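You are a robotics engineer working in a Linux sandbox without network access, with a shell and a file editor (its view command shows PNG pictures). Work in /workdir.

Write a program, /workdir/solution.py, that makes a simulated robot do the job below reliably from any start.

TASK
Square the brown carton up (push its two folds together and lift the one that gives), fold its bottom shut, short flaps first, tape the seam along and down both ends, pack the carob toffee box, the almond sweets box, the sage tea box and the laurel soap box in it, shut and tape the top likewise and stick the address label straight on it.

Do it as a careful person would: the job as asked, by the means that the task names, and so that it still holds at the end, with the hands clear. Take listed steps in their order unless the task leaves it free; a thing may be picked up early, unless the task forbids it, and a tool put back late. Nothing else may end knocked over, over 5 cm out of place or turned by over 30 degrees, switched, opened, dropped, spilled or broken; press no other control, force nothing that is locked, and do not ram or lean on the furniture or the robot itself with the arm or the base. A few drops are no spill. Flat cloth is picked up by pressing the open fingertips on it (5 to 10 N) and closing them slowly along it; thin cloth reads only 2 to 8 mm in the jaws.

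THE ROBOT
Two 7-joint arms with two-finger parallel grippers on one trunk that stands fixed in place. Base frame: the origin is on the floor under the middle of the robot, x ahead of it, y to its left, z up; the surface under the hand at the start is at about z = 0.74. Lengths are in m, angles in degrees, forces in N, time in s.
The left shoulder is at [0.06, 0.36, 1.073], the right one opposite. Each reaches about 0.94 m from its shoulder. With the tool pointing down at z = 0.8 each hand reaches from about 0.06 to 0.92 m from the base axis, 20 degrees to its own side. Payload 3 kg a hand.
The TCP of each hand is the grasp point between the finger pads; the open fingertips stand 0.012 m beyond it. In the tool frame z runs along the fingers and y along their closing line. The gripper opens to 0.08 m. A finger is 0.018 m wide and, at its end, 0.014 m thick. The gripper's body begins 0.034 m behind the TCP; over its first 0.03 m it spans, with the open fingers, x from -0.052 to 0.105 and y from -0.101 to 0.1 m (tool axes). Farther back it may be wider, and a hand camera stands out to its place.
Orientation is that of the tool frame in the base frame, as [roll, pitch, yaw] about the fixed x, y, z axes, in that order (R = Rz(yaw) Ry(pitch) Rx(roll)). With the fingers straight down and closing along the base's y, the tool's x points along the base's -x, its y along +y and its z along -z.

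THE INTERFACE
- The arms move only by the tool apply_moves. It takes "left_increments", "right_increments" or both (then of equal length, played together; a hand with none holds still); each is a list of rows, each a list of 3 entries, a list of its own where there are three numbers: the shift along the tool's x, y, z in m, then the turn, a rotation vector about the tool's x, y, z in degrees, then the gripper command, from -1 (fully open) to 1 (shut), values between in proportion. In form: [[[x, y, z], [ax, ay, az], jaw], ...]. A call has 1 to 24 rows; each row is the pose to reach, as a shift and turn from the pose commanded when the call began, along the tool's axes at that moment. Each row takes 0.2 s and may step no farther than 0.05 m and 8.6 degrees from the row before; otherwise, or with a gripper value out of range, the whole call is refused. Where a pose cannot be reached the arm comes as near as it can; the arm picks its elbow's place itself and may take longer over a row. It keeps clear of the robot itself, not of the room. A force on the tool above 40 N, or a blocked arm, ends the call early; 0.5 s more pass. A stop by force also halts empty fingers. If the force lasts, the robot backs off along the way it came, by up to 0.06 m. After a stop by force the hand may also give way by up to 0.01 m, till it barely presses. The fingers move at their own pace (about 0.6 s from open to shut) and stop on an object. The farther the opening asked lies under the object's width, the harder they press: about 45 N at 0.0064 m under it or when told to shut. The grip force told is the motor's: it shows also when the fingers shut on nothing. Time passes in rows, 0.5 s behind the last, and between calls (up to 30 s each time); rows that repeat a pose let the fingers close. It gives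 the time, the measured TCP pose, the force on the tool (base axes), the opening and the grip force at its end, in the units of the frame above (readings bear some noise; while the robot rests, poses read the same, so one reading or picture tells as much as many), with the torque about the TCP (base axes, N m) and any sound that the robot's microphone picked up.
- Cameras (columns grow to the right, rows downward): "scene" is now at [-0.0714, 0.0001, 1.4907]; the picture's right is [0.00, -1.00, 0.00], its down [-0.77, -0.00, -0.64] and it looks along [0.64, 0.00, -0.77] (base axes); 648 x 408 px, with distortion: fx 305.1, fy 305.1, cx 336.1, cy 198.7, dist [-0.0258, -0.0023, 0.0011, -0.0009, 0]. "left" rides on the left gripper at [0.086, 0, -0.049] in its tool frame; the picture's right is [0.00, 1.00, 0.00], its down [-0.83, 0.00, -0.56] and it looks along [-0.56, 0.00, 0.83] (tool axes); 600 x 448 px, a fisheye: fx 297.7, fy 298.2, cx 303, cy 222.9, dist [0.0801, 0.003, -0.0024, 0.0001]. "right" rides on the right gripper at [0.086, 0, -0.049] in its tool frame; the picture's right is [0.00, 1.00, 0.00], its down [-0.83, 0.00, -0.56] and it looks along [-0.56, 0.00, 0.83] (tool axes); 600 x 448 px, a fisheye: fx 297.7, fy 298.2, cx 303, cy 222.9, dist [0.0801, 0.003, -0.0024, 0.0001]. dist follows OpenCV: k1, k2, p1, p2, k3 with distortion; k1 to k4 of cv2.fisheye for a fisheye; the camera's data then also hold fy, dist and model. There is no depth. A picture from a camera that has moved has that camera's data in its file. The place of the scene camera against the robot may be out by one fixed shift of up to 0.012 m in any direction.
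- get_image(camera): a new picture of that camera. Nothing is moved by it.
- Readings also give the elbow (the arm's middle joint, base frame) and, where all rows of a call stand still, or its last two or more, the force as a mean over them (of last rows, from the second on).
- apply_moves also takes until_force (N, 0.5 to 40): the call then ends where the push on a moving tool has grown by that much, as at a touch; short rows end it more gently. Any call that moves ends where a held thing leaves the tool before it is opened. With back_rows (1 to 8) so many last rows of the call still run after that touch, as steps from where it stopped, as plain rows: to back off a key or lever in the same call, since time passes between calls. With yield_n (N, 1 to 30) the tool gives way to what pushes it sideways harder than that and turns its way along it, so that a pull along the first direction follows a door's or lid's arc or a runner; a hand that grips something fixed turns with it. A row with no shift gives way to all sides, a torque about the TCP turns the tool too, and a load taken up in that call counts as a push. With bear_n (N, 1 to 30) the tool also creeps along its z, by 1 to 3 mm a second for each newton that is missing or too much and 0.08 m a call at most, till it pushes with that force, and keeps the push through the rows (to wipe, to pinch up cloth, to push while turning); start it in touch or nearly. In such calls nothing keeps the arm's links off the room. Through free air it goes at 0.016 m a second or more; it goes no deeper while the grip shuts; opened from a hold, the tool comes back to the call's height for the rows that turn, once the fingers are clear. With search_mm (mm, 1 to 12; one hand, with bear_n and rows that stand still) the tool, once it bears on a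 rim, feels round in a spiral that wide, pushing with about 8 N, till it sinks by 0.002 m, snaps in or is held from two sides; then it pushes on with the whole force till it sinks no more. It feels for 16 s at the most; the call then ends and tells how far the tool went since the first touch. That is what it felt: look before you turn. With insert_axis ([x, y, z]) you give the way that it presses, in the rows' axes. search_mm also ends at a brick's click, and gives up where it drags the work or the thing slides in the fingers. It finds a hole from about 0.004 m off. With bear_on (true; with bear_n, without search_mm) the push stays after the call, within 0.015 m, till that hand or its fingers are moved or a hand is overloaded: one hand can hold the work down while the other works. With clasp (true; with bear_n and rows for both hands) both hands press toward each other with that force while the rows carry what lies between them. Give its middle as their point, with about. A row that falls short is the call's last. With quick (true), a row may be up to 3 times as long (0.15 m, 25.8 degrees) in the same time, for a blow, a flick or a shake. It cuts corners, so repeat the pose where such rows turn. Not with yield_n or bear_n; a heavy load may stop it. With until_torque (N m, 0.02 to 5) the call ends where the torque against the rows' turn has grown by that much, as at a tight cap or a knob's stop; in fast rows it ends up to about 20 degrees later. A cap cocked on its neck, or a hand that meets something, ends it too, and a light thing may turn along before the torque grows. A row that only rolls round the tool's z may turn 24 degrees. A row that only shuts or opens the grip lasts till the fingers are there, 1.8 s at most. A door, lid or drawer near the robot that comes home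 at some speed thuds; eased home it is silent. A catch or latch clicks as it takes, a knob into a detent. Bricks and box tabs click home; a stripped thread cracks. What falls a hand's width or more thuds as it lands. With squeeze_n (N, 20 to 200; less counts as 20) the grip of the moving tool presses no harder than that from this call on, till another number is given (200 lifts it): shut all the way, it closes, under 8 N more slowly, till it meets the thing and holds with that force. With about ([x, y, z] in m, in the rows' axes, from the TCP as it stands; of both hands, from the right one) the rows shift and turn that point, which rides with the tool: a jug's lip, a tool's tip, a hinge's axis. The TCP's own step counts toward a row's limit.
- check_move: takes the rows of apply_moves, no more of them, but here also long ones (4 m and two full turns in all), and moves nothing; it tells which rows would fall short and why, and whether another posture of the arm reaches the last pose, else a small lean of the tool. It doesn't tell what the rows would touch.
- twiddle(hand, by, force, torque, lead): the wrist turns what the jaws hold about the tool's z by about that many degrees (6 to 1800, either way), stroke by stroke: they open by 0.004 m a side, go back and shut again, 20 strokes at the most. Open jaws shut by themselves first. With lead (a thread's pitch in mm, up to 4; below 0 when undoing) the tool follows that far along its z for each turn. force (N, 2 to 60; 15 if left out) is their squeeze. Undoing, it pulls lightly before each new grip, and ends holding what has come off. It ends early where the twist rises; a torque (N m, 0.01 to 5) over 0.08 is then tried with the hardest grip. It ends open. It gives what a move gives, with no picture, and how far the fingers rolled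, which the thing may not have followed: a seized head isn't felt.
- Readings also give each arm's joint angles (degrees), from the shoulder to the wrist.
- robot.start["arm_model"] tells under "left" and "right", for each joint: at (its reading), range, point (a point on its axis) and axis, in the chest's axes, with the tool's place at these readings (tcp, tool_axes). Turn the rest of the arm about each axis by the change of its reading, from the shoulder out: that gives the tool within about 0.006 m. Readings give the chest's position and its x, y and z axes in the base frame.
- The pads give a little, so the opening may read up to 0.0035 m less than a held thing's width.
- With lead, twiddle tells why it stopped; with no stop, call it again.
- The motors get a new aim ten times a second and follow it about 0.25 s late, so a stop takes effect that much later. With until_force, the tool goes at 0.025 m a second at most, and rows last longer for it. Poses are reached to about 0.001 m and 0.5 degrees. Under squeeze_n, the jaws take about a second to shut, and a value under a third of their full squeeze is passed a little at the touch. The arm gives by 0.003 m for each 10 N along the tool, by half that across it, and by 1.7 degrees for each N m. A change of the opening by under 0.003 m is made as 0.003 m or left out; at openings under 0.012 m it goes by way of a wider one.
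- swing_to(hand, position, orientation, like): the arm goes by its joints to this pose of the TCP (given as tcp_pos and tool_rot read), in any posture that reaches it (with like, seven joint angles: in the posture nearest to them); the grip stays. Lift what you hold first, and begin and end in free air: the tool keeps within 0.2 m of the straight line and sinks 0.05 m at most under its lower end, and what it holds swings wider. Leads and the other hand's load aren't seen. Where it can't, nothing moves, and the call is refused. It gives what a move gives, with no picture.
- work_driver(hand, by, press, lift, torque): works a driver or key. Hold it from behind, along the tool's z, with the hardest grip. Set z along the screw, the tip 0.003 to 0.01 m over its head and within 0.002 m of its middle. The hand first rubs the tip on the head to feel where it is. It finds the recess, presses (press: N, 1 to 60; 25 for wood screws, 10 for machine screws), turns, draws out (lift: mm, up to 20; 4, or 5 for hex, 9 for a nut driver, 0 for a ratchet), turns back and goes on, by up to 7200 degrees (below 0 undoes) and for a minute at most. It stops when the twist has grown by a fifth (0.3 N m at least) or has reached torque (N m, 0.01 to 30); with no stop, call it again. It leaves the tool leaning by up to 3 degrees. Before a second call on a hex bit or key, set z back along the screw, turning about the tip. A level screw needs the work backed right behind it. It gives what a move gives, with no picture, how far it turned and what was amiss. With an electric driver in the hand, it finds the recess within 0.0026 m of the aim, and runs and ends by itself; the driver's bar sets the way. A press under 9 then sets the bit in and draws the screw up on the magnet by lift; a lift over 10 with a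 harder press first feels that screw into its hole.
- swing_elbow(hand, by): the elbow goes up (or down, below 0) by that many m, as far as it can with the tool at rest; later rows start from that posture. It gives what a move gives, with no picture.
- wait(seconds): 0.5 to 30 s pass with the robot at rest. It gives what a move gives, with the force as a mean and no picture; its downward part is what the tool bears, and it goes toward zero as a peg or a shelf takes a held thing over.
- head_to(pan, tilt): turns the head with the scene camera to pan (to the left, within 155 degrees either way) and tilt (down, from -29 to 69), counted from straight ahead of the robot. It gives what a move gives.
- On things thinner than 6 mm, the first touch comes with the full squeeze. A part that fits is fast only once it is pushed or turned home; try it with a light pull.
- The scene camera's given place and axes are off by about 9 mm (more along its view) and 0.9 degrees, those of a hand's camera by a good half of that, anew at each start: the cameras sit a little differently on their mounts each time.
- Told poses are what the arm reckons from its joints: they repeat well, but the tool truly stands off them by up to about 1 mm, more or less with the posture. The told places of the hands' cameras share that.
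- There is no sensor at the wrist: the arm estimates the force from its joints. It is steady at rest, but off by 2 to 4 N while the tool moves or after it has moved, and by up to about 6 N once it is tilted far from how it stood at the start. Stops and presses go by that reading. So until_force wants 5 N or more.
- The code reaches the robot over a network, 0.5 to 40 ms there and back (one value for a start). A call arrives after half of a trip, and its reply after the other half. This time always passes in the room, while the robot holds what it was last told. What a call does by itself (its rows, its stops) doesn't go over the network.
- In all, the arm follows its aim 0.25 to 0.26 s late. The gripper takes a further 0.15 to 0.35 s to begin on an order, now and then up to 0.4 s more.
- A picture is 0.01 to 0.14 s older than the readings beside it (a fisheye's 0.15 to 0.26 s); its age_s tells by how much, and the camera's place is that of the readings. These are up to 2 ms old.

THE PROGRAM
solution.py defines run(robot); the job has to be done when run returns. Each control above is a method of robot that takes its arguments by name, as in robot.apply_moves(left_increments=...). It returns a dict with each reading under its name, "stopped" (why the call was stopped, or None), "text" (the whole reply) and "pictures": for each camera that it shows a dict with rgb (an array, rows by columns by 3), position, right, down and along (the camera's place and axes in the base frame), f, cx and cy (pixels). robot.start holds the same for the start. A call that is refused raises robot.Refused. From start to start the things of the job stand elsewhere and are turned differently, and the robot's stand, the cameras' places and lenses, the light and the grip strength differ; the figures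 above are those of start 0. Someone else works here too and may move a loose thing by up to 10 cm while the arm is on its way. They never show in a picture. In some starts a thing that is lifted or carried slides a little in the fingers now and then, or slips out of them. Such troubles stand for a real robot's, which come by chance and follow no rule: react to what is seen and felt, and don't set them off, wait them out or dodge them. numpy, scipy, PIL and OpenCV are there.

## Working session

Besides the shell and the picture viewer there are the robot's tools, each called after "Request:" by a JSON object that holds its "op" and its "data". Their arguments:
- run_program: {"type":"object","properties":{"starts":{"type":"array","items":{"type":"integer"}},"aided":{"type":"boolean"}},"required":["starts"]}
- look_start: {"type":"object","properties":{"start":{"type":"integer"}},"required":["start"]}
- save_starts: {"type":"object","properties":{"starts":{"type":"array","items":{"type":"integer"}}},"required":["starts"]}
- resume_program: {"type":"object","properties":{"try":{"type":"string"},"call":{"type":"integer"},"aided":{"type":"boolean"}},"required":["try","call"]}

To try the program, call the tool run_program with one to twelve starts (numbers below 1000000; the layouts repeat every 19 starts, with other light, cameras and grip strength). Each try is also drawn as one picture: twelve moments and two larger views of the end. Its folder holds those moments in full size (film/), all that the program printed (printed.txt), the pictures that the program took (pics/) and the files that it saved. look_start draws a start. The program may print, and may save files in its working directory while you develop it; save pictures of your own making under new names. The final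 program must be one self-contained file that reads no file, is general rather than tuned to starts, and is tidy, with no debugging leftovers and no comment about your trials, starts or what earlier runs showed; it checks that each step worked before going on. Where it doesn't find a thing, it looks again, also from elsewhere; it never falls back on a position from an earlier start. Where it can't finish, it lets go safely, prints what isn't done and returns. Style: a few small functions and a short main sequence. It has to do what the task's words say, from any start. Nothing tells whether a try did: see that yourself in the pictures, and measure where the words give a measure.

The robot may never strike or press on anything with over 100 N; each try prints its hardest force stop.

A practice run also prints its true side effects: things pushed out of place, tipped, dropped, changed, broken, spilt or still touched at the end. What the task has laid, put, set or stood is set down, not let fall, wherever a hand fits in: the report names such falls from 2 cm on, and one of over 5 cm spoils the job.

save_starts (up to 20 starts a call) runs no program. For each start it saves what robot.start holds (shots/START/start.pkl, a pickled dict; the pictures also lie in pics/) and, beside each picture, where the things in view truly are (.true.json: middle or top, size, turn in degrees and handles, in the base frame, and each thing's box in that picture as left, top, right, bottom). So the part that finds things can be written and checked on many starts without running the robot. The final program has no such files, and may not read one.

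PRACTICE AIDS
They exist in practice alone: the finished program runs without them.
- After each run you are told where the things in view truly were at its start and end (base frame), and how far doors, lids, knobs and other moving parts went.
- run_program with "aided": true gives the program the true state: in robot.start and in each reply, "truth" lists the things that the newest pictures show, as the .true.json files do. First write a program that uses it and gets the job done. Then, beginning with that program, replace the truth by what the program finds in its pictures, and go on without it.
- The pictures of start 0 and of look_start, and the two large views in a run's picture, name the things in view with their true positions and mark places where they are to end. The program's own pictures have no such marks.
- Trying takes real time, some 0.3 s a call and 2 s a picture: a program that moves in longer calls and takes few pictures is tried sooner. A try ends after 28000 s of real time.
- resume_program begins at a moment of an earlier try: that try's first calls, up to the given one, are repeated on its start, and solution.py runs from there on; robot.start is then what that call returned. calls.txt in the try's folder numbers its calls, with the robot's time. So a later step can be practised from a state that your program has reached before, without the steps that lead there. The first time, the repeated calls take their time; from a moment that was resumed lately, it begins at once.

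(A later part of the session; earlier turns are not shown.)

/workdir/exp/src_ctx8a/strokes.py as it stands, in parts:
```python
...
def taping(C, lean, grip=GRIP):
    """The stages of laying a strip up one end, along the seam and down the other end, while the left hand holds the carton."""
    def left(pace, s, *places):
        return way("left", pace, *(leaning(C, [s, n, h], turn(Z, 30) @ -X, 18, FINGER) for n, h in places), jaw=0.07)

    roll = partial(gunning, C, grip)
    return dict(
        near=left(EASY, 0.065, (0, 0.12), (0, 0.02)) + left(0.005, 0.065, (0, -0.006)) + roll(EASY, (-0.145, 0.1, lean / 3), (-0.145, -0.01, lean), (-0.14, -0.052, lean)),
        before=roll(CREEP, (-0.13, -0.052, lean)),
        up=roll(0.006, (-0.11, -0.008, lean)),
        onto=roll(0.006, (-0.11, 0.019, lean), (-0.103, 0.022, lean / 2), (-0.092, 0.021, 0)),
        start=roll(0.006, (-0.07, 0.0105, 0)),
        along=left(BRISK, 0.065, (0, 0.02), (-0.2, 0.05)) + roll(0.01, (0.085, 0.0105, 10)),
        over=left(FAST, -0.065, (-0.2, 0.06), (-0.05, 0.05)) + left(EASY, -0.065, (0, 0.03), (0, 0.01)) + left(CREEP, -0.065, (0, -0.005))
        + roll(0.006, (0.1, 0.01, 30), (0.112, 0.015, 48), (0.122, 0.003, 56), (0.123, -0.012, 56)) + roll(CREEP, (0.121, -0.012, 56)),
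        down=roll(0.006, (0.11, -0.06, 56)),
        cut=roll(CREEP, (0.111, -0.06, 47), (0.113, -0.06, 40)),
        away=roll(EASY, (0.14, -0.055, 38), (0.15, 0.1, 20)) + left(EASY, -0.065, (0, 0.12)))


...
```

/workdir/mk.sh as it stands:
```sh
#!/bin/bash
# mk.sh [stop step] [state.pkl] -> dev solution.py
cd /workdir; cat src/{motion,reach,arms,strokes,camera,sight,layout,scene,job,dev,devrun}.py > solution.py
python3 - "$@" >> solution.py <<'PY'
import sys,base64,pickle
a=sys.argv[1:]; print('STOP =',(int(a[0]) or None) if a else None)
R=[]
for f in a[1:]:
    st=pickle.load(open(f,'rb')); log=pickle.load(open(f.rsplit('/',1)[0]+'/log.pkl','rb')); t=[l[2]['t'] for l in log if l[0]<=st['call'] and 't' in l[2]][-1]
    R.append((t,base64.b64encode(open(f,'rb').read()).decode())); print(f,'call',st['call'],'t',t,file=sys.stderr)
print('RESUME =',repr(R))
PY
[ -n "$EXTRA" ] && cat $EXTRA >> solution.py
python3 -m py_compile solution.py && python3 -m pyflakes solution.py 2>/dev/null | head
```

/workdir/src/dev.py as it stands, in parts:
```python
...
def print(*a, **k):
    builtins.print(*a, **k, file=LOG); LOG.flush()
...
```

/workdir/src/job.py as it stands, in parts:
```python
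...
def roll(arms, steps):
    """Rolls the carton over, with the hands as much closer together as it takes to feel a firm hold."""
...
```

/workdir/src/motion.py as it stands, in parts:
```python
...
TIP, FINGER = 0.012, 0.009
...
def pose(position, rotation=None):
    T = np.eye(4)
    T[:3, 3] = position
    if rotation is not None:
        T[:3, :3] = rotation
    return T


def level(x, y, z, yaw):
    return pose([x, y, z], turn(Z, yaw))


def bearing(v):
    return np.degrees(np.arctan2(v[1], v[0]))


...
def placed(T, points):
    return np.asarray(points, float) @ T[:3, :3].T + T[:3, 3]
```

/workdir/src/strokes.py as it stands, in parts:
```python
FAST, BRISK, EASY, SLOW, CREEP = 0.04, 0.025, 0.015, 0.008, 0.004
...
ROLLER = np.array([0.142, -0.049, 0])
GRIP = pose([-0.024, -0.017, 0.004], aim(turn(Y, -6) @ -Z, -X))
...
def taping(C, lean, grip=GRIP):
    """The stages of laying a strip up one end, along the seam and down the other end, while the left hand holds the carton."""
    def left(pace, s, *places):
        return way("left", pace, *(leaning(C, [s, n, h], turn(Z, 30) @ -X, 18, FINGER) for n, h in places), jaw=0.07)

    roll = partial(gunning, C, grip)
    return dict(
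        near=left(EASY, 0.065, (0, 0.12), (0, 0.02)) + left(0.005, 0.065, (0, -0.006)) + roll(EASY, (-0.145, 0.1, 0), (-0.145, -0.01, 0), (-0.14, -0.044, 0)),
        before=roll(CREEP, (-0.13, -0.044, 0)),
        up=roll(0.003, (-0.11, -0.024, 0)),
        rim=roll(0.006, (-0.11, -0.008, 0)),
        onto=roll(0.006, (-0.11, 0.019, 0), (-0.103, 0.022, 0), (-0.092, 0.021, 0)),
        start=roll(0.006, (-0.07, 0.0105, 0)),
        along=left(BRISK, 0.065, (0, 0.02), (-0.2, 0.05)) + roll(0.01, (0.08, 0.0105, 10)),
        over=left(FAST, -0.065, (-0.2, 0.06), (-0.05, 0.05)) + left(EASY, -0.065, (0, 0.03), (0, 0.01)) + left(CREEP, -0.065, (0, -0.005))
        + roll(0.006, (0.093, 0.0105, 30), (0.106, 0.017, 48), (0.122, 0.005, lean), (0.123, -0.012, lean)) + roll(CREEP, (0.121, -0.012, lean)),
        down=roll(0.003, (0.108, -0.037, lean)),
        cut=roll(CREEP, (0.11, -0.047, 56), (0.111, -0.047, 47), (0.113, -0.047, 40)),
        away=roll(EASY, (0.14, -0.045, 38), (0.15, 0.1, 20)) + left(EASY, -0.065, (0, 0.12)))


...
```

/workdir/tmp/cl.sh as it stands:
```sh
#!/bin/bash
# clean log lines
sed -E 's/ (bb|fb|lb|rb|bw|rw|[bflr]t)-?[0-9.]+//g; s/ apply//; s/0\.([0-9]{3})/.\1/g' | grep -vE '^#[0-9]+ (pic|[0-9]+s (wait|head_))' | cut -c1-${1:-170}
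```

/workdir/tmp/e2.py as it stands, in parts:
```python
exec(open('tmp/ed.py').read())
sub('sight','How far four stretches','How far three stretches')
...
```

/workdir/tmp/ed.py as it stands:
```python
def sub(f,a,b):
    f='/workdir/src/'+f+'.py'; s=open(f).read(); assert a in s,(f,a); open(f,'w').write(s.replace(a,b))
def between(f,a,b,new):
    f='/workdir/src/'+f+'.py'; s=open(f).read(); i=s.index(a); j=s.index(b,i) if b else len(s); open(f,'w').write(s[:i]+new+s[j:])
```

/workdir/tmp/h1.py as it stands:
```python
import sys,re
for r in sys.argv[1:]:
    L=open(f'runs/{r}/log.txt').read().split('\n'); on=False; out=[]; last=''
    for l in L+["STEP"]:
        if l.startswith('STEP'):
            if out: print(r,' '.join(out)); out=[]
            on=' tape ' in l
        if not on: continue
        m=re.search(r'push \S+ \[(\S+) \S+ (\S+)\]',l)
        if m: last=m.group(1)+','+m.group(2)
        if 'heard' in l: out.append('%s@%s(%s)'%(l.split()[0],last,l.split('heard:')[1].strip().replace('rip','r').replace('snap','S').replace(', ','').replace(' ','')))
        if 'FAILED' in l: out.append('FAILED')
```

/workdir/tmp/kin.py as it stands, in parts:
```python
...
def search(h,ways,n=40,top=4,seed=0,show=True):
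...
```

```bash
cd /workdir && cat > tmp/h3.py <<'E'
exec(open('tmp/lib.py').read())
r,a,b=sys.argv[1],int(sys.argv[2]),int(sys.argv[3])
log=pickle.load(open(f'runs/{r}/log.pkl','rb')); last=None; F0=None
for n,name,o in log:
    t={x['name']:x for x in o.get('truth',[])}.get('brown carton')
    if t and F0 is None and a<=n: F0=level(*t['centre'],t['yaw'])@pose([0,-.077,0])
    if F0 is not None and a<=n<=b and 'right_tcp_pos' in o:
        H=pose(o['right_tcp_pos'],Rotation.from_euler('xyz',o['right_tool_rot'],degrees=True).as_matrix())
        G=np.linalg.inv(F0)@H@np.linalg.inv(GRIP); p=placed(G,ROLLER); l=placed(np.linalg.inv(F0),o['left_tcp_pos']); cur=np.r_[p,l]
        if last is None or np.abs(cur-last).max()>.009: print(n,name[:4],'roller',(p*1000).round().astype(int),'axle',np.degrees(G[[0,2],2]).round(1),'q',np.round(o['right_joint angles']).astype(int),'left',(l*1000).round().astype(int),'q',np.round(o['left_joint angles']).astype(int),o['stopped'] or ''); last=cur
E
export OMP_NUM_THREADS=1; python3 tmp/h3.py 091_start55 10 68; echo; python3 tmp/h3.py 091_start55 100 149; sed -n '/^#1[2-9] \|^#2[0-4] /p;/ready\|look\|enter/p' runs/091_start55/log.txt | sh tmp/cl.sh 140 | head -24
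```

```text
10 appl roller [ -80 -433  -18] axle [ 0.  57.3] q [  97  -41 -138  128  -54   27  -13] left [  4  72 171] q [ 53  24   9 107  -9  41  20] 
12 appl roller [ -79 -432   21] axle [ 0.2 57.3] q [  92  -36 -132  130  -48   30  -17] left [  4  72 171] q [ 53  24   9 107  -9  41  20] 
13 appl roller [ -80 -433  178] axle [ 0.2 57.3] q [ 65 -22 -98 131 -25  45 -31] left [  4  72 171] q [ 53  24   9 107  -9  41  20] 
15 appl roller [  76 -176  119] axle [10.5 25.7] q [ 122  -38 -116   97    7  106   37] left [  4  72 171] q [ 53  24   9 107  -9  41  20] 
16 appl roller [146  -1 147] axle [-0.  -0.3] q [ 134  -47 -117   96   34  100   65] left [  4  72 171] q [ 53  24   9 107  -9  41  20] 
17 appl roller [146  -1 147] axle [-0.  -0.3] q [ 134  -47 -117   96   34  100   65] left [-69  -3 180] q [ 42  40  27  84  -6  46 -42] 
22 appl roller [146  -1 147] axle [ 0.1 -0.3] q [ 134  -47 -117   96   34  100   65] left [-68  -2  83] q [ 43  48  25  86  -9  37 -43] 
23 appl roller [145  -1 147] axle [ 0.1 -0.3] q [ 134  -47 -117   96   34  100   65] left [-68  -3  62] q [ 43  50  24  85  -9  35 -42] 
24 appl roller [142   1   2] axle [-0.1 -0. ] q [ 139  -58 -126   98   25   93   55] left [-68  -3  62] q [ 43  50  24  85  -9  35 -43] 
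25 appl roller [132   1   2] axle [-0.2 -0. ] q [ 138  -56 -126  100   25   93   55] left [-68  -3  62] q [ 43  50  25  85  -9  35 -43] 
30 appl roller [122   1   2] axle [-0.2 -0. ] q [ 136  -56 -125  101   25   93   54] left [-68  -3  62] q [ 43  51  25  85  -9  35 -43] 
37 appl roller [117   0  21] axle [-0.4  0.2] q [ 134  -52 -124  104   26   93   52] left [-68  -3  62] q [ 43  51  25  85  -9  35 -43] 
38 appl roller [117   0  37] axle [-0.3  0.1] q [ 132  -51 -122  104   27   94   54] left [-68  -3  62] q [ 43  51  25  85  -9  35 -43] 
41 appl roller [116   0  50] axle [-0.3  0.1] q [ 132  -50 -121  104   28   95   55] left [-68  -3  62] q [ 43  51  25  85  -9  35 -43] 
42 appl roller [91  1 63] axle [-0.3 -0. ] q [ 129  -47 -121  107   29   96   55] left [-68  -3  62] q [ 43  51  25  85  -9  35 -43] 
45 appl roller [70  1 62] axle [-0.2 -0. ] q [ 126  -45 -120  111   29   97   53] left [-68  -3  62] q [ 43  51  25  85  -9  35 -43] 
46 appl roller [70  1 62] axle [-0.2 -0. ] q [ 126  -45 -120  111   29   97   54] left [-68 198 110] q [ 33  19  36 133   2  18 -43] 
47 appl roller [-78   2  62] axle [-0.2 -0.1] q [  96  -27 -112  132   25  107   28] left [-69 198 110] q [ 33  19  36 133   2  18 -43] 
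48 appl roller [-79   2  62] axle [-0.3  0. ] q [  96  -27 -112  132   25  107   28] left [ 60  48 110] q [ 26  35  30 106  -3  34 -55] 
49 appl roller [-79   2  62] axle [-0.3  0. ] q [  96  -27 -112  132   25  107   28] left [60 -2 71] q [ 30  46  27  92  -6  36 -54] 
51 appl roller [-108    2   64] axle [-0.3 -0. ] q [  71  -31 -108  141    9  109  -14] left [60 -2 62] q [ 31  47  26  92  -6  35 -54] 
52 appl roller [-125    1   35] axle [-0.3  0.1] q [  71  -39 -115  141    0  106  -21] left [60 -2 62] q [ 31  47  26  92  -6  35 -54] 
57 appl roller [-116    2   35] axle [-0.4  0. ] q [  73  -38 -115  141    2  106  -21] left [60 -2 62] q [ 31  47  26  92  -6  35 -54] 
62 appl roller [-111    2    7] axle [-0.5  0. ] q [  77  -42 -119  140    0  102  -19] left [61 -3 62] q [ 31  47  26  92  -6  35 -54] 
67 appl roller [-137    2  149] axle [0.  0.1] q [ 49 -13 -76 134  24 125  10] left [61 -3 62] q [ 31  47  26  92  -6  35 -54] 
68 appl roller [-138    1  148] axle [-0.1  0.1] q [ 49 -13 -76 134  24 125  10] left [ 74  -3 180] q [ 27  36  30  91  -3  47 -55] 

100 appl roller [137 -33 250] axle [6.9 4.7] q [ 132  -38 -116   88   37  111   68] left [-66 -15 181] q [ 40  41  30  84  -8  46 -41] 
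101 appl roller [148   3 147] axle [ 4.  -0.3] q [ 136  -44 -121   96   36  102   62] left [-66 -15 181] q [ 40  41  30  84  -8  46 -41] 
106 appl roller [148   2 147] axle [ 4.  -0.3] q [ 136  -44 -121   96   36  102   62] left [-68  -3  80] q [ 40  48  29  88 -11  37 -45] 
107 appl roller [148   3 147] axle [ 4.  -0.3] q [ 136  -44 -121   96   36  102   62] left [-67  -3  62] q [ 40  50  28  88 -11  35 -45] 
108 appl roller [142  -3   2] axle [-0.4  0.1] q [ 139  -54 -128  100   30   91   53] left [-67  -3  62] q [ 40  50  28  88 -11  35 -45] 
109 appl roller [132  -3   2] axle [-0.4  0.1] q [ 138  -52 -129  102   30   91   52] left [-67  -3  62] q [ 40  50  28  88 -11  35 -45] 
114 appl roller [122  -4   2] axle [-0.4  0.1] q [ 137  -51 -129  104   30   91   51] left [-67  -3  62] q [ 40  50  28  88 -11  35 -45] 
120 appl roller [118  -3  21] axle [-0.3  0.1] q [ 134  -49 -126  106   31   91   50] left [-68  -4  62] q [ 40  50  28  88 -11  35 -45] 
121 appl roller [118  -3  37] axle [-0.3  0.1] q [ 133  -47 -126  106   33   93   51] left [-68  -4  62] q [ 40  50  28  88 -11  35 -46] 
124 appl roller [117  -3  50] axle [-0.3  0.1] q [ 133  -46 -125  107   33   93   52] left [-68  -4  62] q [ 40  50  28  88 -11  35 -46] 
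126 appl roller [93 -3 67] axle [-0.4  0.1] q [ 130  -42 -124  110   35   95   52] left [-68  -4  62] q [ 40  50  28  88 -11  35 -46] 
132 appl roller [71 -1 62] axle [-0.4 -0.1] q [ 126  -40 -123  113   34   95   50] left [-68  -4  62] q [ 40  50  28  88 -11  35 -46] 
133 appl roller [71 -1 62] axle [-0.4 -0.2] q [ 126  -40 -123  113   34   96   51] left [-66 197 110] q [ 23  18  45 136   1  18 -48] 
134 appl roller [-77  -1  62] axle [-0.6 -0.2] q [  98  -18 -116  135   32  107   22] left [-66 197 110] q [ 22  18  45 136   1  18 -48] 
135 appl roller [-77  -1  62] axle [-0.6 -0.3] q [  98  -18 -116  135   32  107   22] left [ 63  46 110] q [ 21  36  35 106  -7  35 -57] 
136 appl roller [-77  -1  62] axle [-0.7 -0.2] q [  98  -18 -116  135   32  107   22] left [63 -4 71] q [ 26  47  31  92 -10  37 -56] 
138 appl roller [-106   -2   64] axle [-0.5  0.1] q [  79  -13 -116  145   18  110  -28] left [63 -4 62] q [ 27  48  31  92 -11  37 -56] 
139 appl roller [-123   -1   36] axle [-0.4  0.2] q [  79  -23 -123  146    9  104  -34] left [63 -4 62] q [ 27  48  31  91 -11  37 -56] 
147 appl roller [-112    0    8] axle [-0.2  0.2] q [  84  -29 -126  145    8  100  -30] left [63 -5 62] q [ 27  48  31  91 -11  37 -56] 
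149 appl roller [-148    0  149] axle [-0.6 -0.1] q [  86   15 -119  138   29  135  -11] left [63 -5 62] q [ 27  48  31  91 -11  37 -56] 
  ready 0 / 1 3.53 r0l0 0s
#12 860s R[.500 -.656 .813] F[-0.3 1.2 -4.3] w22 lw87.5
#13 863s R[.500 -.657 .970] F[0.4 1.6 -4.5] w22 lw87.5
#15 869s R[.546 -.317 1.059] F[1.3 1.0 -5.0] w22 lw87.5
#16 872s R[.567 -.162 1.100] F[0.6 0.1 -4.5] w22 lw87.5
#17 874s L[.384 -.328 .967] F[1.0 -0.2 0.7] w70 lw87.5
  ready 0 / 1 3.36 r0l0 1s
  look top (.434,-.276,-137) [94 38 86 45 88] sh0.92 err[2 0] yaw0.1 tilt90 lw88 0s
#22 878s L[.385 -.326 .870] F[1.8 -0.9 5.1] w70 lw87.5
#23 880s L[.385 -.327 .849] F[-1.0 2.5 13.4] w69 lw87.5
#24 883s R[.562 -.162 .955] F[0.7 2.0 -4.2] w22 lw87.5
  ready 0 / 1 3.49 l0r1 0s
  ready 0 / 1 3.53 r0l0 0s
  ready 0 / 1 3.35 l0r1 1s
  look top (.428,-.271,-141) [93 32 86 39 88] sh0.63 err[3 -1] yaw0.5 tilt90 lw88 0s
  look top (.426,-.274,-142) [ 94  90 111 104  90] sh0.77 err[1 -1] yaw0.1 tilt90 lw87 1s
  ready 0 / 1 3.48 r0l0 0s
```

```bash
cd /workdir && cat > tmp/h4.py <<'E'
exec(open('tmp/lib.py').read())
import re
for r in sys.argv[1:]:
    log=pickle.load(open(f'runs/{r}/log.pkl','rb')); L=open(f'runs/{r}/log.txt').read().split('\n')
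    tr={}; T={}; byn={l[0]:l[2] for l in log}
    for n,name,o in log:
        for t in o.get('truth',[]): tr[t['name']]=t
        T[n]=dict(tr)
    call=0; lk=None; done=None
    for l in L:
        m=re.match(r'#(\d+)',l)
        if m: call=int(m.group(1))
        if l.startswith('  look'): lk=(call,l.split()[1][:3])
        if re.search(r'push \S+ \[-130 ',l) and lk!=done:
            done=lk; Fs=[level(*T[n]['brown carton']['centre'],T[n]['brown carton']['yaw'])@pose([0,-.077,0]) for n in range(lk[0],lk[0]+4)]
            D=[np.linalg.inv(Fs[0])@F for F in Fs[1:]]; t=T[lk[0]]; w='top' if lk[1]=='top' else 'bottom'
            ang=[round(t[f'brown carton {x} {w} flap']['now']) for x in ('front','back') if f'brown carton {x} {w} flap' in t]
            print(r,lk,ang,[(round(d[0,3]*1000),round(d[1,3]*1000),round(bearing(d[:,0]))) for d in D],'FL',[np.round(np.array(byn[n]['left_force'])@Fs[0][:3,:3]).astype(int).tolist() for n in range(lk[0]+1,lk[0]+3)])
E
OMP_NUM_THREADS=1 python3 tmp/h4.py 091_start55 092_start60 $(cd runs; ls -d 087_* 085_*) 2>&1 | sed 's/_start/_/; s/, /,/g'
```

```text
091_55 (21,'top') [39,46] [(-1,10,-4),(-1,10,-4),(-1,10,-4)] FL [[1,-2,5],[1,3,13]]
091_55 (105,'top') [90,90] [(0,0,0),(0,0,0),(0,0,0)] FL [[1,0,0],[2,5,13]]
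092_60 (28,'top') [38,46] [(1,9,-3),(1,9,-3),(1,9,-3)] FL [[1,0,4],[0,2,12]]
092_60 (110,'top') [90,90] [(0,0,0),(0,0,0),(0,0,0)] FL [[-1,1,0],[1,5,14]]
085_38 (258,'bot') [42,49] [(-1,-1,0),(-1,-1,0),(-1,-1,0)] FL [[-1,1,6],[-1,-1,13]]
085_38 (572,'top') [40,46] [(0,0,0),(0,0,0),(0,0,0)] FL [[0,1,7],[0,2,17]]
085_38 (657,'top') [90,90] [(0,0,0),(0,0,0),(0,0,0)] FL [[0,0,0],[0,3,14]]
085_39 (338,'bot') [42,49] [(1,-2,0),(1,-2,0),(1,-2,0)] FL [[0,1,4],[0,0,13]]
085_39 (427,'bot') [90,90] [(0,0,0),(-1,1,0),(-1,1,0)] FL [[0,1,-2],[-1,1,10]]
085_39 (513,'bot') [90,90] [(0,0,0),(-1,1,0),(0,0,0)] FL [[-1,2,-2],[-3,2,12]]
085_39 (600,'bot') [90,90] [(0,0,0),(0,1,0),(0,1,0)] FL [[-1,2,-1],[-1,0,11]]
085_40 (292,'bot') [42,49] [(0,0,0),(0,0,0),(0,0,0)] FL [[-1,0,4],[-1,0,14]]
085_40 (551,'top') [40,46] [(1,1,0),(1,1,0),(1,1,0)] FL [[0,-1,6],[-1,0,15]]
085_42 (260,'bot') [42,50] [(0,-1,0),(0,-1,0),(0,-1,0)] FL [[0,0,7],[3,0,16]]
085_43 (285,'bot') [42,49] [(0,-1,0),(0,-1,0),(0,-1,0)] FL [[-2,0,5],[1,-1,16]]
085_43 (556,'top') [40,47] [(0,0,0),(0,0,0),(0,0,0)] FL [[0,-1,6],[-1,2,18]]
085_44 (238,'bot') [42,49] [(1,-1,0),(0,-1,0),(0,-1,0)] FL [[0,0,5],[0,0,13]]
085_44 (323,'bot') [90,90] [(0,0,0),(0,1,0),(0,1,0)] FL [[0,-1,0],[2,-2,12]]
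085_44 (407,'bot') [90,90] [(0,0,0),(0,0,0),(0,0,0)] FL [[0,0,0],[1,0,13]]
085_44 (489,'bot') [90,90] [(0,0,0),(-1,1,0),(-1,1,0)] FL [[0,0,0],[0,-1,13]]
085_44 (745,'top') [39,46] [(-2,5,-3),(-2,5,-3),(-2,5,-3)] FL [[0,1,6],[-2,2,14]]
085_44 (833,'top') [90,90] [(0,0,0),(0,0,0),(0,0,0)] FL [[0,1,1],[0,6,15]]
085_44 (931,'top') [90,90] [(0,0,0),(0,0,0),(0,0,0)] FL [[-1,1,0],[0,6,13]]
085_44 (1017,'top') [90,90] [(0,0,0),(0,0,0),(0,0,0)] FL [[0,1,0],[-1,8,14]]
085_45 (271,'bot') [42,49] [(-1,-1,0),(0,-1,0),(0,-1,0)] FL [[1,1,7],[0,2,15]]
085_45 (532,'top') [41,47] [(0,0,0),(0,0,0),(0,0,0)] FL [[-1,-1,5],[-1,-1,16]]
085_46 (269,'bot') [42,49] [(0,-3,0),(-1,-2,0),(0,-3,0)] FL [[2,2,7],[1,2,16]]
085_46 (555,'top') [39,47] [(0,0,0),(0,0,0),(0,0,0)] FL [[0,-1,7],[-3,-1,13]]
085_47 (307,'bot') [42,49] [(0,-1,0),(0,-1,0),(-1,-1,0)] FL [[0,-1,5],[1,-1,17]]
085_47 (630,'top') [41,46] [(0,0,0),(0,0,0),(0,0,0)] FL [[0,-2,4],[-1,2,18]]
085_48 (275,'bot') [42,48] [(0,-2,0),(0,-2,0),(0,-2,0)] FL [[-1,0,5],[-2,0,17]]
085_48 (523,'top') [40,47] [(0,0,0),(0,0,0),(0,0,0)] FL [[3,0,8],[0,-2,18]]
085_49 (303,'bot') [42,49] [(0,-1,0),(0,-1,0),(0,-1,0)] FL [[-1,-1,7],[0,1,16]]
085_49 (587,'top') [40,47] [(-1,9,-4),(-1,9,-4),(-1,9,-4)] FL [[-2,-1,7],[-2,3,17]]
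085_49 (674,'top') [90,90] [(0,0,0),(0,0,0),(0,0,0)] FL [[-2,1,2],[0,7,16]]
087_50 (256,'bot') [42,49] [(0,-3,0),(0,-2,0),(0,-2,0)] FL [[2,1,6],[1,0,14]]
087_50 (560,'top') [39,48] [(0,0,0),(0,0,0),(0,0,0)] FL [[-2,0,7],[-1,1,18]]
087_51 (334,'bot') [42,49] [(-1,-2,0),(0,-3,0),(0,-3,0)] FL [[-1,1,8],[-3,0,17]]
087_51 (603,'top') [39,47] [(0,0,0),(0,0,0),(0,0,0)] FL [[0,-3,7],[4,-1,16]]
087_52 (260,'bot') [42,49] [(0,-3,0),(0,-2,0),(0,-2,0)] FL [[-1,1,7],[2,1,18]]
087_52 (578,'top') [40,46] [(0,0,0),(0,0,0),(0,0,0)] FL [[1,-2,10],[1,0,20]]
087_53 (255,'bot') [42,49] [(-1,-1,0),(0,0,0),(0,0,0)] FL [[1,1,6],[0,0,15]]
087_53 (531,'top') [40,46] [(0,0,0),(0,0,0),(0,0,0)] FL [[0,1,6],[-1,1,16]]
087_54 (269,'bot') [42,49] [(0,-2,0),(0,-2,0),(0,-2,0)] FL [[-1,2,6],[0,0,17]]
087_55 (292,'bot') [42,49] [(1,0,1),(1,0,1),(1,0,1)] FL [[-2,1,6],[-1,1,12]]
087_55 (557,'top') [39,47] [(-2,14,-6),(-2,14,-6),(-2,14,-6)] FL [[1,-2,5],[2,2,14]]
087_55 (655,'top') [90,90] [(0,0,0),(0,0,0),(0,0,0)] FL [[0,-1,0],[2,6,14]]
087_56 (287,'bot') [42,49] [(0,-3,0),(0,-2,0),(0,-3,0)] FL [[0,0,5],[0,1,15]]
087_56 (564,'top') [40,48] [(0,0,0),(0,0,0),(0,0,0)] FL [[3,0,6],[2,0,17]]
087_57 (276,'bot') [42,49] [(-1,-1,0),(-1,-1,0),(-1,-1,0)] FL [[-1,2,5],[-2,1,17]]
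087_57 (534,'top') [39,46] [(0,0,0),(0,0,0),(0,0,0)] FL [[2,-1,7],[2,2,17]]
087_58 (300,'bot') [42,49] [(1,-1,0),(1,-1,0),(1,-1,0)] FL [[3,3,5],[3,-1,15]]
087_58 (554,'top') [40,47] [(0,0,0),(0,0,0),(0,0,0)] FL [[-4,1,6],[-2,-1,12]]
087_59 (291,'bot') [42,49] [(0,-1,0),(0,-1,0),(0,-1,0)] FL [[-1,-3,8],[-2,-3,18]]
087_59 (545,'top') [39,47] [(0,0,0),(0,0,0),(0,0,0)] FL [[1,2,9],[3,4,19]]
087_60 (297,'bot') [42,49] [(-1,-1,0),(-1,-1,0),(-1,-1,0)] FL [[2,0,5],[-1,1,13]]
087_60 (554,'top') [38,46] [(-2,16,-6),(-2,16,-6),(-2,16,-6)] FL [[-1,-3,4],[1,9,22]]
087_60 (650,'top') [90,90] [(0,0,0),(0,0,0),(0,0,0)] FL [[-2,0,0],[-1,6,14]]
```

```bash
cd /workdir && cat > tmp/e.py <<'E'
exec(open('tmp/ed.py').read())
sub('strokes','roll(0.01, (0.08, 0.0105, 10))','roll(0.01, (0.085, 0.0105, 10))')
sub('strokes','roll(0.006, (0.093, 0.0105, 30), (0.106, 0.017, 48), (0.122, 0.005, lean)','roll(0.006, (0.1, 0.01, 30), (0.112, 0.015, 48), (0.122, 0.003, lean)')
sub('strokes','18, FINGER) for n, h in places), jaw=0.07)','18, FINGER) for n, h in places), jaw=0.08)')
sub('strokes','near=left(EASY, 0.065, (0, 0.12), (0, 0.02)) + left(0.005, 0.065, (0, -0.006)) + roll(','near=left(EASY, 0.065, (-0.008, 0.12), (-0.008, 0.02)) + left(0.005, 0.065, (-0.004, -0.006))\n        + roll(')
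sub('strokes','along=left(BRISK, 0.065, (0, 0.02), (-0.2, 0.05))','along=left(BRISK, 0.065, (-0.004, 0.02), (-0.2, 0.05))')
E
python3 tmp/e.py; ./mk.sh 16 runs/087_start60/state15.pkl
```

```text
runs/087_start60/state15.pkl call 534 t 840.5
```

Request:
{"op": "resume_program", "data": {"try": "087_start60", "call": 534, "aided": true}}

```text
start 60: the program ran to its end; ended at 978 s after 97 calls; force stops 0; side effects: none; picture: runs/093_start60/film.png
truly, at the start (base frame, m): brown carton middle [0.405, -0.175, 0.742], turned -90.0 degrees; carob toffee box middle [0.282, -0.033, 0.756], turned -5.0 degrees; brown carton inside top [0.365, -0.175, 0.818], turned -90.0 degrees; almond sweets box middle [0.29, 0.152, 0.758], turned -76.0 degrees; sage tea box middle [0.442, 0.012, 0.76], turned -52.0 degrees; laurel soap box middle [0.468, 0.212, 0.755], turned -92.0 degrees; address label middle [0.535, 0.08, 0.815], turned -90.0 degrees; label feeder middle [0.561, 0.08, 0.777], turned -90.0 degrees; brown carton back top flap middle [0.489, -0.325, 0.751], turned to 0.0 degrees (shut 90.0, open 0.0); brown carton back wall middle [0.405, -0.325, 0.751], turned to 178.0 degrees (shut 90.0, open 0.0); brown carton back bottom flap middle [0.321, -0.325, 0.751], turned to 0.0 degrees (shut 90.0, open 0.0); brown carton front top flap middle [0.489, -0.175, 0.742], turned to 0.0 degrees (shut 90.0, open 0.0); brown carton left top flap middle [0.485, -0.15, 0.748], turned to 0.0 degrees (shut 90.0, open 0.0); brown carton left wall middle [0.405, -0.15, 0.748], turned to 2.0 degrees (shut 90.0, open 0.0); brown carton front bottom flap middle [0.321, -0.175, 0.742], turned to 0.0 degrees (shut 90.0, open 0.0); red tape gun middle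 [0.444, -0.556, 0.769], turned 10.0 degrees
truly, at the end (base frame, m): brown carton middle [0.373, -0.168, 0.787], turned 44.0 degrees; address label middle [0.535, 0.08, 0.815], turned -90.0 degrees; red tape gun middle [0.449, -0.557, 0.769], turned 12.0 degrees; brown carton back top flap middle [0.457, -0.246, 0.833], turned to 90.0 degrees (shut 90.0, open 0.0); brown carton left top flap middle [0.382, -0.264, 0.829], turned to 89.7 degrees (shut 90.0, open 0.0); brown carton back wall middle [0.484, -0.274, 0.787], turned to 92.5 degrees (shut 90.0, open 0.0); brown carton left wall middle [0.355, -0.292, 0.787], turned to 87.5 degrees (shut 90.0, open 0.0); brown carton front top flap middle [0.399, -0.195, 0.833], turned to 90.0 degrees (shut 90.0, open 0.0)
truly, parts that move: brown carton back top flap turns from 90 (shut) to 0 (open) degrees: 0 at the start, 0 to 90.1 on the way, 90 at the end; brown carton back wall turns from 90 (shut) to 0 (open) degrees: 178 at the start, 92.4 to 178 on the way, 92.5 at the end; brown carton back bottom flap turns from 90 (shut) to 0 (open) degrees: 0 at the start, 0 to 90 on the way, 90 at the end; brown carton front top flap turns from 90 (shut) to 0 (open) degrees: 0 at the start, 0 to 90 on the way, 90 at the end; brown carton left top flap turns from 90 (shut) to 0 (open) degrees: 0 at the start, 0 to 89.8 on the way, 89.7 at the end; brown carton left wall turns from 90 (shut) to 0 (open) degrees: 2 at the start, 2 to 87.6 on the way, 87.5 at the end; brown carton front bottom flap turns from 90 (shut) to 0 (open) degrees: 0 at the start, 0 to 90 on the way, 90 at the end; brown carton right top flap turns from 90 (shut) to 0 (open) degrees: 88.5 at the start, 88.5 to 89.8 on the way, 89.7 at the end
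DONE []
```

```bash
cd /workdir && r=$(ls runs | tail -1); python3 tmp/h1.py $r; OMP_NUM_THREADS=1 python3 tmp/h4.py $r
```

```text
093_start60 #41@-114,-44(r) #45@-106,-44(Sr) #46@-106,-44(r) #51@-110,8(r) #59@-92,12(r) #61@-92,12(rrrr) #74@109,-12(r) #75@107,-12(r) #76@105,-12(rSr) #78@105,-12(S)
093_start60 (28, 'top') [38, 46] [(0, 0, 0), (0, 0, 0), (0, 0, 0)] FL [[1, 1, 5], [1, 3, 14]]
```

```bash
cd /workdir && cat mkfinal.sh src/main.py && cat src/sight.py
```

```text
#!/bin/bash
cd /workdir; cat src/{motion,reach,arms,strokes,camera,sight,layout,scene,job,main}.py > solution.py
python3 -m py_compile solution.py && python3 -m pyflakes solution.py | head; wc solution.py


def run(robot):
    scene = Scene(Arms(robot))
    to_do = list(STEPS)
    try:
        while to_do:
            insist(to_do[0], scene)
            to_do.pop(0)
    except GivenUp:
        print("Not done:", ", ".join(step.__name__.replace("_", " ") for step in to_do))
    finish(scene)


BOXES = {"carob toffee box": (0.08, 0.05, 0.032), "almond sweets box": (0.08, 0.052, 0.036),
         "sage tea box": (0.07, 0.048, 0.04), "laurel soap box": (0.075, 0.05, 0.03)}
LABEL_HEIGHT, GUN_HEIGHT = 0.815, 0.769
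GRID = np.stack(np.meshgrid(np.arange(0.1, 1.2, 0.005), np.arange(-1.0, 0.8, 0.005), [TABLE], indexing="ij"), -1)[:, :, 0]


def white_patches(view, z, length, width, slack):
    """Poses of the white patches of about a size, the best match first."""
    white = (view.light > 0.2) & (view.mask("table") == 0)
    found = [(max(abs(a / length - 1), abs(b / width - 1)), T) for T, a, b in view.blobs(white.astype(np.uint8), z)]
    return [T for off, T in sorted(found, key=lambda patch: patch[0]) if off < slack]


def find_box(view, name, slack=0.16, floor=TABLE):
    """The middle of a box's top, known by the white oval on it and the colour around that."""
    length, width, height = BOXES[name]
    ring = [[r * length * np.cos(a), r * width * np.sin(a), 0] for r in (0.48, 0.55, 0.62, 0.7) for a in np.arange(0, 6.28, 0.2)]
    for T in white_patches(view, floor + height, 0.89 * length, 0.76 * width, slack):
        votes = {other: view.sample(view.mask(other), placed(T, ring)).sum() for other in BOXES}
        if max(votes, key=votes.get) == name and votes[name] > 6:
            return T


def find_label(view, slack=0.12):
    """The middle of the label on its feeder, x toward the feeder's back."""
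    for T in white_patches(view, LABEL_HEIGHT, 0.132, 0.088, slack):
        behind, before = (np.median(view.sample(view.light, placed(T, [[s * 0.068, y, 0] for y in (-0.02, 0, 0.02)]))) for s in (1, -1))
        if min(behind, before) < -0.3:
            return T if T[0, 0] > 0 else T @ level(0, 0, 0, 180)


def match_label(view, near):
    """The pose near another at which the label's rim shows best, white within and darker without."""
    def rim(out):
        return ([[x, g * (0.038 + out), 0] for x in np.linspace(-0.03, 0.05, 9) for g in (1, -1)]
                + [[0.057 + out, y, 0] for y in np.linspace(-0.03, 0.03, 9)])

    shifts = np.arange(-0.021, 0.022, 0.003)
    tries = [near @ level(x, y, 0, yaw) for x in shifts for y in shifts for yaw in range(-24, 25, 2)]
    inner, outer = (view.sample(view.light, np.array([placed(T, rim(out)) for T in tries])) for out in (-0.002, 0.002))
    shown = np.clip((inner - outer) / 0.3, 0, 1).mean(1)
    best = [T for T, share in zip(tries, shown) if share > max(0.6, shown.max() - 0.03)]
    return reduce(lambda mean, k: blend(mean, best[k], 1 / (k + 1)), range(len(best)), near) if best else None


def find_label_grip(view, tool, grip):
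    """The turn and shift of the hand with which the label in it hangs true; it may have slid."""
    usual = tool @ np.linalg.inv(grip)
    hanging = level(*usual[:3, 3], bearing(usual[:, 2])) @ pose([0.034, 0, -0.048], turn(Y, 57))
    found = match_label(view, hanging)
    if found is not None:
        off = np.linalg.inv(hanging) @ found
        return np.linalg.inv(usual) @ hanging @ np.linalg.inv(level(0, off[1, 3], 0, bearing(off[:, 0]))) @ np.linalg.inv(hanging) @ tool


def find_gun(view):
    """The tape gun lying on its side, known by its round red hub and its red handle."""
    red = view.mask("red")
    for hub, a, b in view.blobs(red, GUN_HEIGHT + 0.026):
        if 0.058 < b <= a < 0.082:
            points = view.at_height(view.rays(np.argwhere(cv2.erode(red, np.ones((2, 2))))[:, ::-1] - 0.5), GUN_HEIGHT + 0.005) - hub[:3, 3]
            points = points[np.abs(np.hypot(*points.T[:2]) - 0.13) < 0.06, :2]
            if len(points) > 30:
                middle = np.median(points, 0)
                yaw = bearing(-middle) - np.degrees(np.arcsin(0.026 / np.linalg.norm(middle)))
                return level(*hub[:2, 3], GUN_HEIGHT, yaw) @ pose([-0.037, -0.009, 0])


def handle_distances(view):
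    """How far three stretches of the held tape gun's handle are from the hand's camera, by how wide they look."""
    r, g, b = view.rgb.transpose(2, 0, 1)
    parts = cv2.connectedComponents(((r > 1.45 * np.maximum(g, b)) & (g < 1.3 * b + 4)).astype(np.uint8))[1]
    widths = np.sum(parts[40:280] == max(1, parts[200, 303]), axis=1).reshape(3, -1)
    return 0.022 * view.lens[0, 0] / (1 + np.median(widths, 1))


def find_strip(view, C):
    """True if the seam of the carton with this rim shows tape all along."""
    seam = [[s, n, 0.002] for s in np.linspace(-0.085, 0.085, 12) for n in (-0.012, -0.006, 0.006, 0.012)]
    return view.sample(view.mask("orange"), placed(C, seam)).mean() > 0.65 or None


def patches(mask, grain):
    """Outlines in the base frame of the patches of a mask over the grid, without specks up to a size in cells."""
    mask = cv2.morphologyEx(cv2.morphologyEx(mask, cv2.MORPH_CLOSE, np.ones((3, 3))), cv2.MORPH_OPEN, np.ones((grain, grain)))
    rims = cv2.findContours(mask, cv2.RETR_EXTERNAL, cv2.CHAIN_APPROX_SIMPLE)[0]
    return [GRID[rim[:, 0, 1], rim[:, 0, 0], :2].astype(np.float32) for rim in rims]


def find_table(view):
    """The outline of the table's top."""
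    green = [rim for rim in patches(view.sample(view.mask("table"), GRID), 15) if cv2.contourArea(rim) > 0.02]
    return cv2.convexHull(np.vstack(green)) if green else None


def inside(table, point):
    return cv2.pointPolygonTest(table, (float(point[0]), float(point[1])), True)


def find_leaflet(view, table):
    """The middle of the leaflet's foot: the near edge of the large pale patch that stands on the table."""
    pale = view.sample(view.mask("grey") & (view.light > -0.1), GRID)
    pale[pale > 0] = [inside(table, point) > 0.04 for point in GRID[pale > 0]]
    hulls = [cv2.convexHull(rim) for rim in patches(pale, 1)]
    hull = max(hulls, key=cv2.contourArea, default=np.zeros((1, 1, 2), np.float32))
    corners = cv2.approxPolyDP(hull, 0.012, True)[:, 0]
    ends = max(zip(corners, np.roll(corners, 1, 0)), key=lambda ends: ends[1][1] - ends[0][1])
    if ends[1][1] - ends[0][1] > 0.2:
        return level(*np.mean(ends, 0), TABLE, bearing(ends[1] - ends[0]) - 90)


def fit_carton(views, shape, guess, spread):
    """Values of a shape that match the carton's outline, and the share of that which they explain; the scene camera may be a little out."""
    def misses(values, edges):
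        solids = shape(*values[2:])
        return [silhouette_misses(solids + np.r_[values[:2], 0] * (view.camera == "scene"), view.pose, rays) for view, rays in zip(views, edges)]

    around = [view.card[np.hypot(*(view.at_height(view.card, TABLE + 0.05)[:, :2] - guess[:2]).T) < 0.33] for view in views]
    gates = [30 / np.linalg.norm(view.pose[:3, 3] - [*guess[:2], TABLE]) for view in views]
    guess = np.r_[0.0, 0.0, guess]
    near = [rays[miss < gate] for rays, miss, gate in zip(around, misses(guess, around), gates)]
    values = fit(lambda values: np.concatenate(misses(values, near)), guess, np.r_[0.002, 0.002, spread])
    left = np.concatenate(misses(values, around))
    return values[2:], np.sum(np.abs(left) < 2) / max(len(left), 100)


def find_flat(views):
    """The middle of the flat carton's lowest wall, x toward the fold that gives; the slots between the flaps tell which that is."""
    card = np.max([view.sample(view.mask("card"), GRID + 0.01 * Z) for view in views], 0)
    for rim in sorted((r for r in patches(card, 13) if 0.04 < cv2.contourArea(r) < 0.12), key=lambda r: abs(cv2.contourArea(r) - 0.083)):
        middle, sides, yaw = cv2.minAreaRect(rim)
        slots = [[[0.05 + x, y, 0.012] for x in np.arange(-0.008, 0.009, 0.002)] for y in (-0.1, -0.08, -0.06, 0.06, 0.08, 0.1)]
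        options = []
        for yaw in yaw + 90 * (sides[0] < sides[1]) + np.array([0, 180]):
            values, share = fit_carton(views, lambda *v: lying(*v, 2), [*placed(level(*middle, 0, yaw), -0.075 * X)[:2], yaw], [0.05, 0.05, 10])
            F = level(*values[:2], TABLE, values[2])
            options.append((sum(np.ptp(view.sample(view.light, placed(F, slots)), axis=1).sum() for view in views), share, F))
        _, share, F = max(options, key=lambda option: option[0])
        if share > 0.5:
            return F


FINDERS = {"label": find_label, "tape gun": find_gun, **{name: partial(find_box, name=name) for name in BOXES}}


def camera_mounts(views, places):
    """How the cameras really sit on their mounts, from the white patches that they see from many sides."""
    names = ["label", *BOXES]
    seen = [(view, k, FINDERS[name](view, slack=0.09)) for view in views for k, name in enumerate(names)]
    seen = [(view, k, unit(placed(np.linalg.inv(view.pose), T[:3, 3]))) for view, k, T in seen if T is not None]

    def mounts(values):
        return dict(zip(CAMERAS, map(nudge, values[:18].reshape(3, 6))))

    def misses(values):
        mount, points = mounts(values), np.column_stack([values[18:].reshape(-1, 2), [places[name][2, 3] for name in names]])
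        return 1500 * np.concatenate([unit(placed(np.linalg.inv(view.told @ mount[view.camera]), points[k])) - ray for view, k, ray in seen])

    if min(sum(view.camera == camera for view, _, _ in seen) for camera in CAMERAS) < 3:
        raise Failed("the cameras see too little to be set against each other")
    spread = np.r_[np.repeat([0.004, 0.008, 0.004, 0.008, 0.01, 0.012], 3), [0.05] * 10]
    return mounts(fit(misses, np.r_[np.zeros(18), np.ravel([places[name][:2, 3] for name in names])], spread, (30, 3, 1)))
```

```bash
cd /workdir && cat mkfinal.sh && ./mkfinal.sh && wc solution.py && python3 -c "import ast;ast.parse(open('solution.py').read())" && grep -n "open(\|truth\|pickle\|savefig\|imwrite\|\.save(" solution.py | head; tail -60 solution.py
```

```text
#!/bin/bash
cd /workdir; cat src/{motion,reach,arms,strokes,camera,sight,layout,scene,job,main}.py > solution.py
python3 -m py_compile solution.py && python3 -m pyflakes solution.py | head; wc solution.py
 1863 11906 93475 solution.py
 1863 11906 93475 solution.py
        scene.find(name)
    if (np.abs(placed(np.linalg.inv(scene.carton), scene.places[name][:3, 3])[:2]) < [LONG, WIDE]).all():
        return scene.arms.blocks.pop(name)
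    take_box(scene, name, course()[-1]["left"])
    set_down(scene, scene.at_carton(lambda: [course()]), 0.062, CARRY, 25)


def pack(scene):
    scene.arms.withdraw()
    scene.needed, stacks = scene.needed[:0], {1: 0, -1: 0}
    for name, end in zip(BOXES, (1, 1, -1, -1)):
        insist(pack_box, scene, name, end, stacks[end])
        stacks[end] += BOXES[name][2]


def recentre(scene):
    if not close(scene.carton, scene.bench, 0.025, 8):
        slide_carton(scene, scene.bench)


def take_label(scene):
    arms = scene.arms
    grips = [grip for grip in LABEL_GRIPS if any(arms.plan(sticking(F, grip), ["carton"])[0] > 0 for F in label_spots(scene.carton))]
    check(grips, "the hands cannot bring the label to the carton")
    grip = grips[scene.at_thing("label", lambda: [peeling(scene.places["label"], grip) for grip in grips])]
    arms.play(peeling(scene.places["label"], grip), squeeze_n=20)
    scene.hold("address label", "left", grip)


def stick_label(scene):
    if not scene.held:
        shove_back(scene)
        take_label(scene)
    scene.arms.play(scene.at_carton(lambda: [sticking(F, scene.grip) for F in label_spots(scene.carton)]))
    scene.hold()
    scene.arms.settle()


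def inspect_label(scene):
    def stuck(view):
        return next((L for L in (match_label(view, F) for F in label_spots(scene.carton)) if L is not None), None)

    scene.look()
    check(gap(scene.seek("label", stuck, scene.view("right")), scene.carton)[1] < 6, "the label does not sit straight on the carton")


STEPS = [look_around, choose_places, lay_out, square_up, splay, fold_short_flaps, fold_long_flaps, tape, return_gun, turn_over,
         splay, pack, recentre, fold_short_flaps, fold_long_flaps, tape, stow_gun, stick_label, inspect_label]


def run(robot):
    scene = Scene(Arms(robot))
    to_do = list(STEPS)
    try:
        while to_do:
            insist(to_do[0], scene)
            to_do.pop(0)
    except GivenUp:
        print("Not done:", ", ".join(step.__name__.replace("_", " ") for step in to_do))
    finish(scene)
python3.13: No module named pyflakes
```

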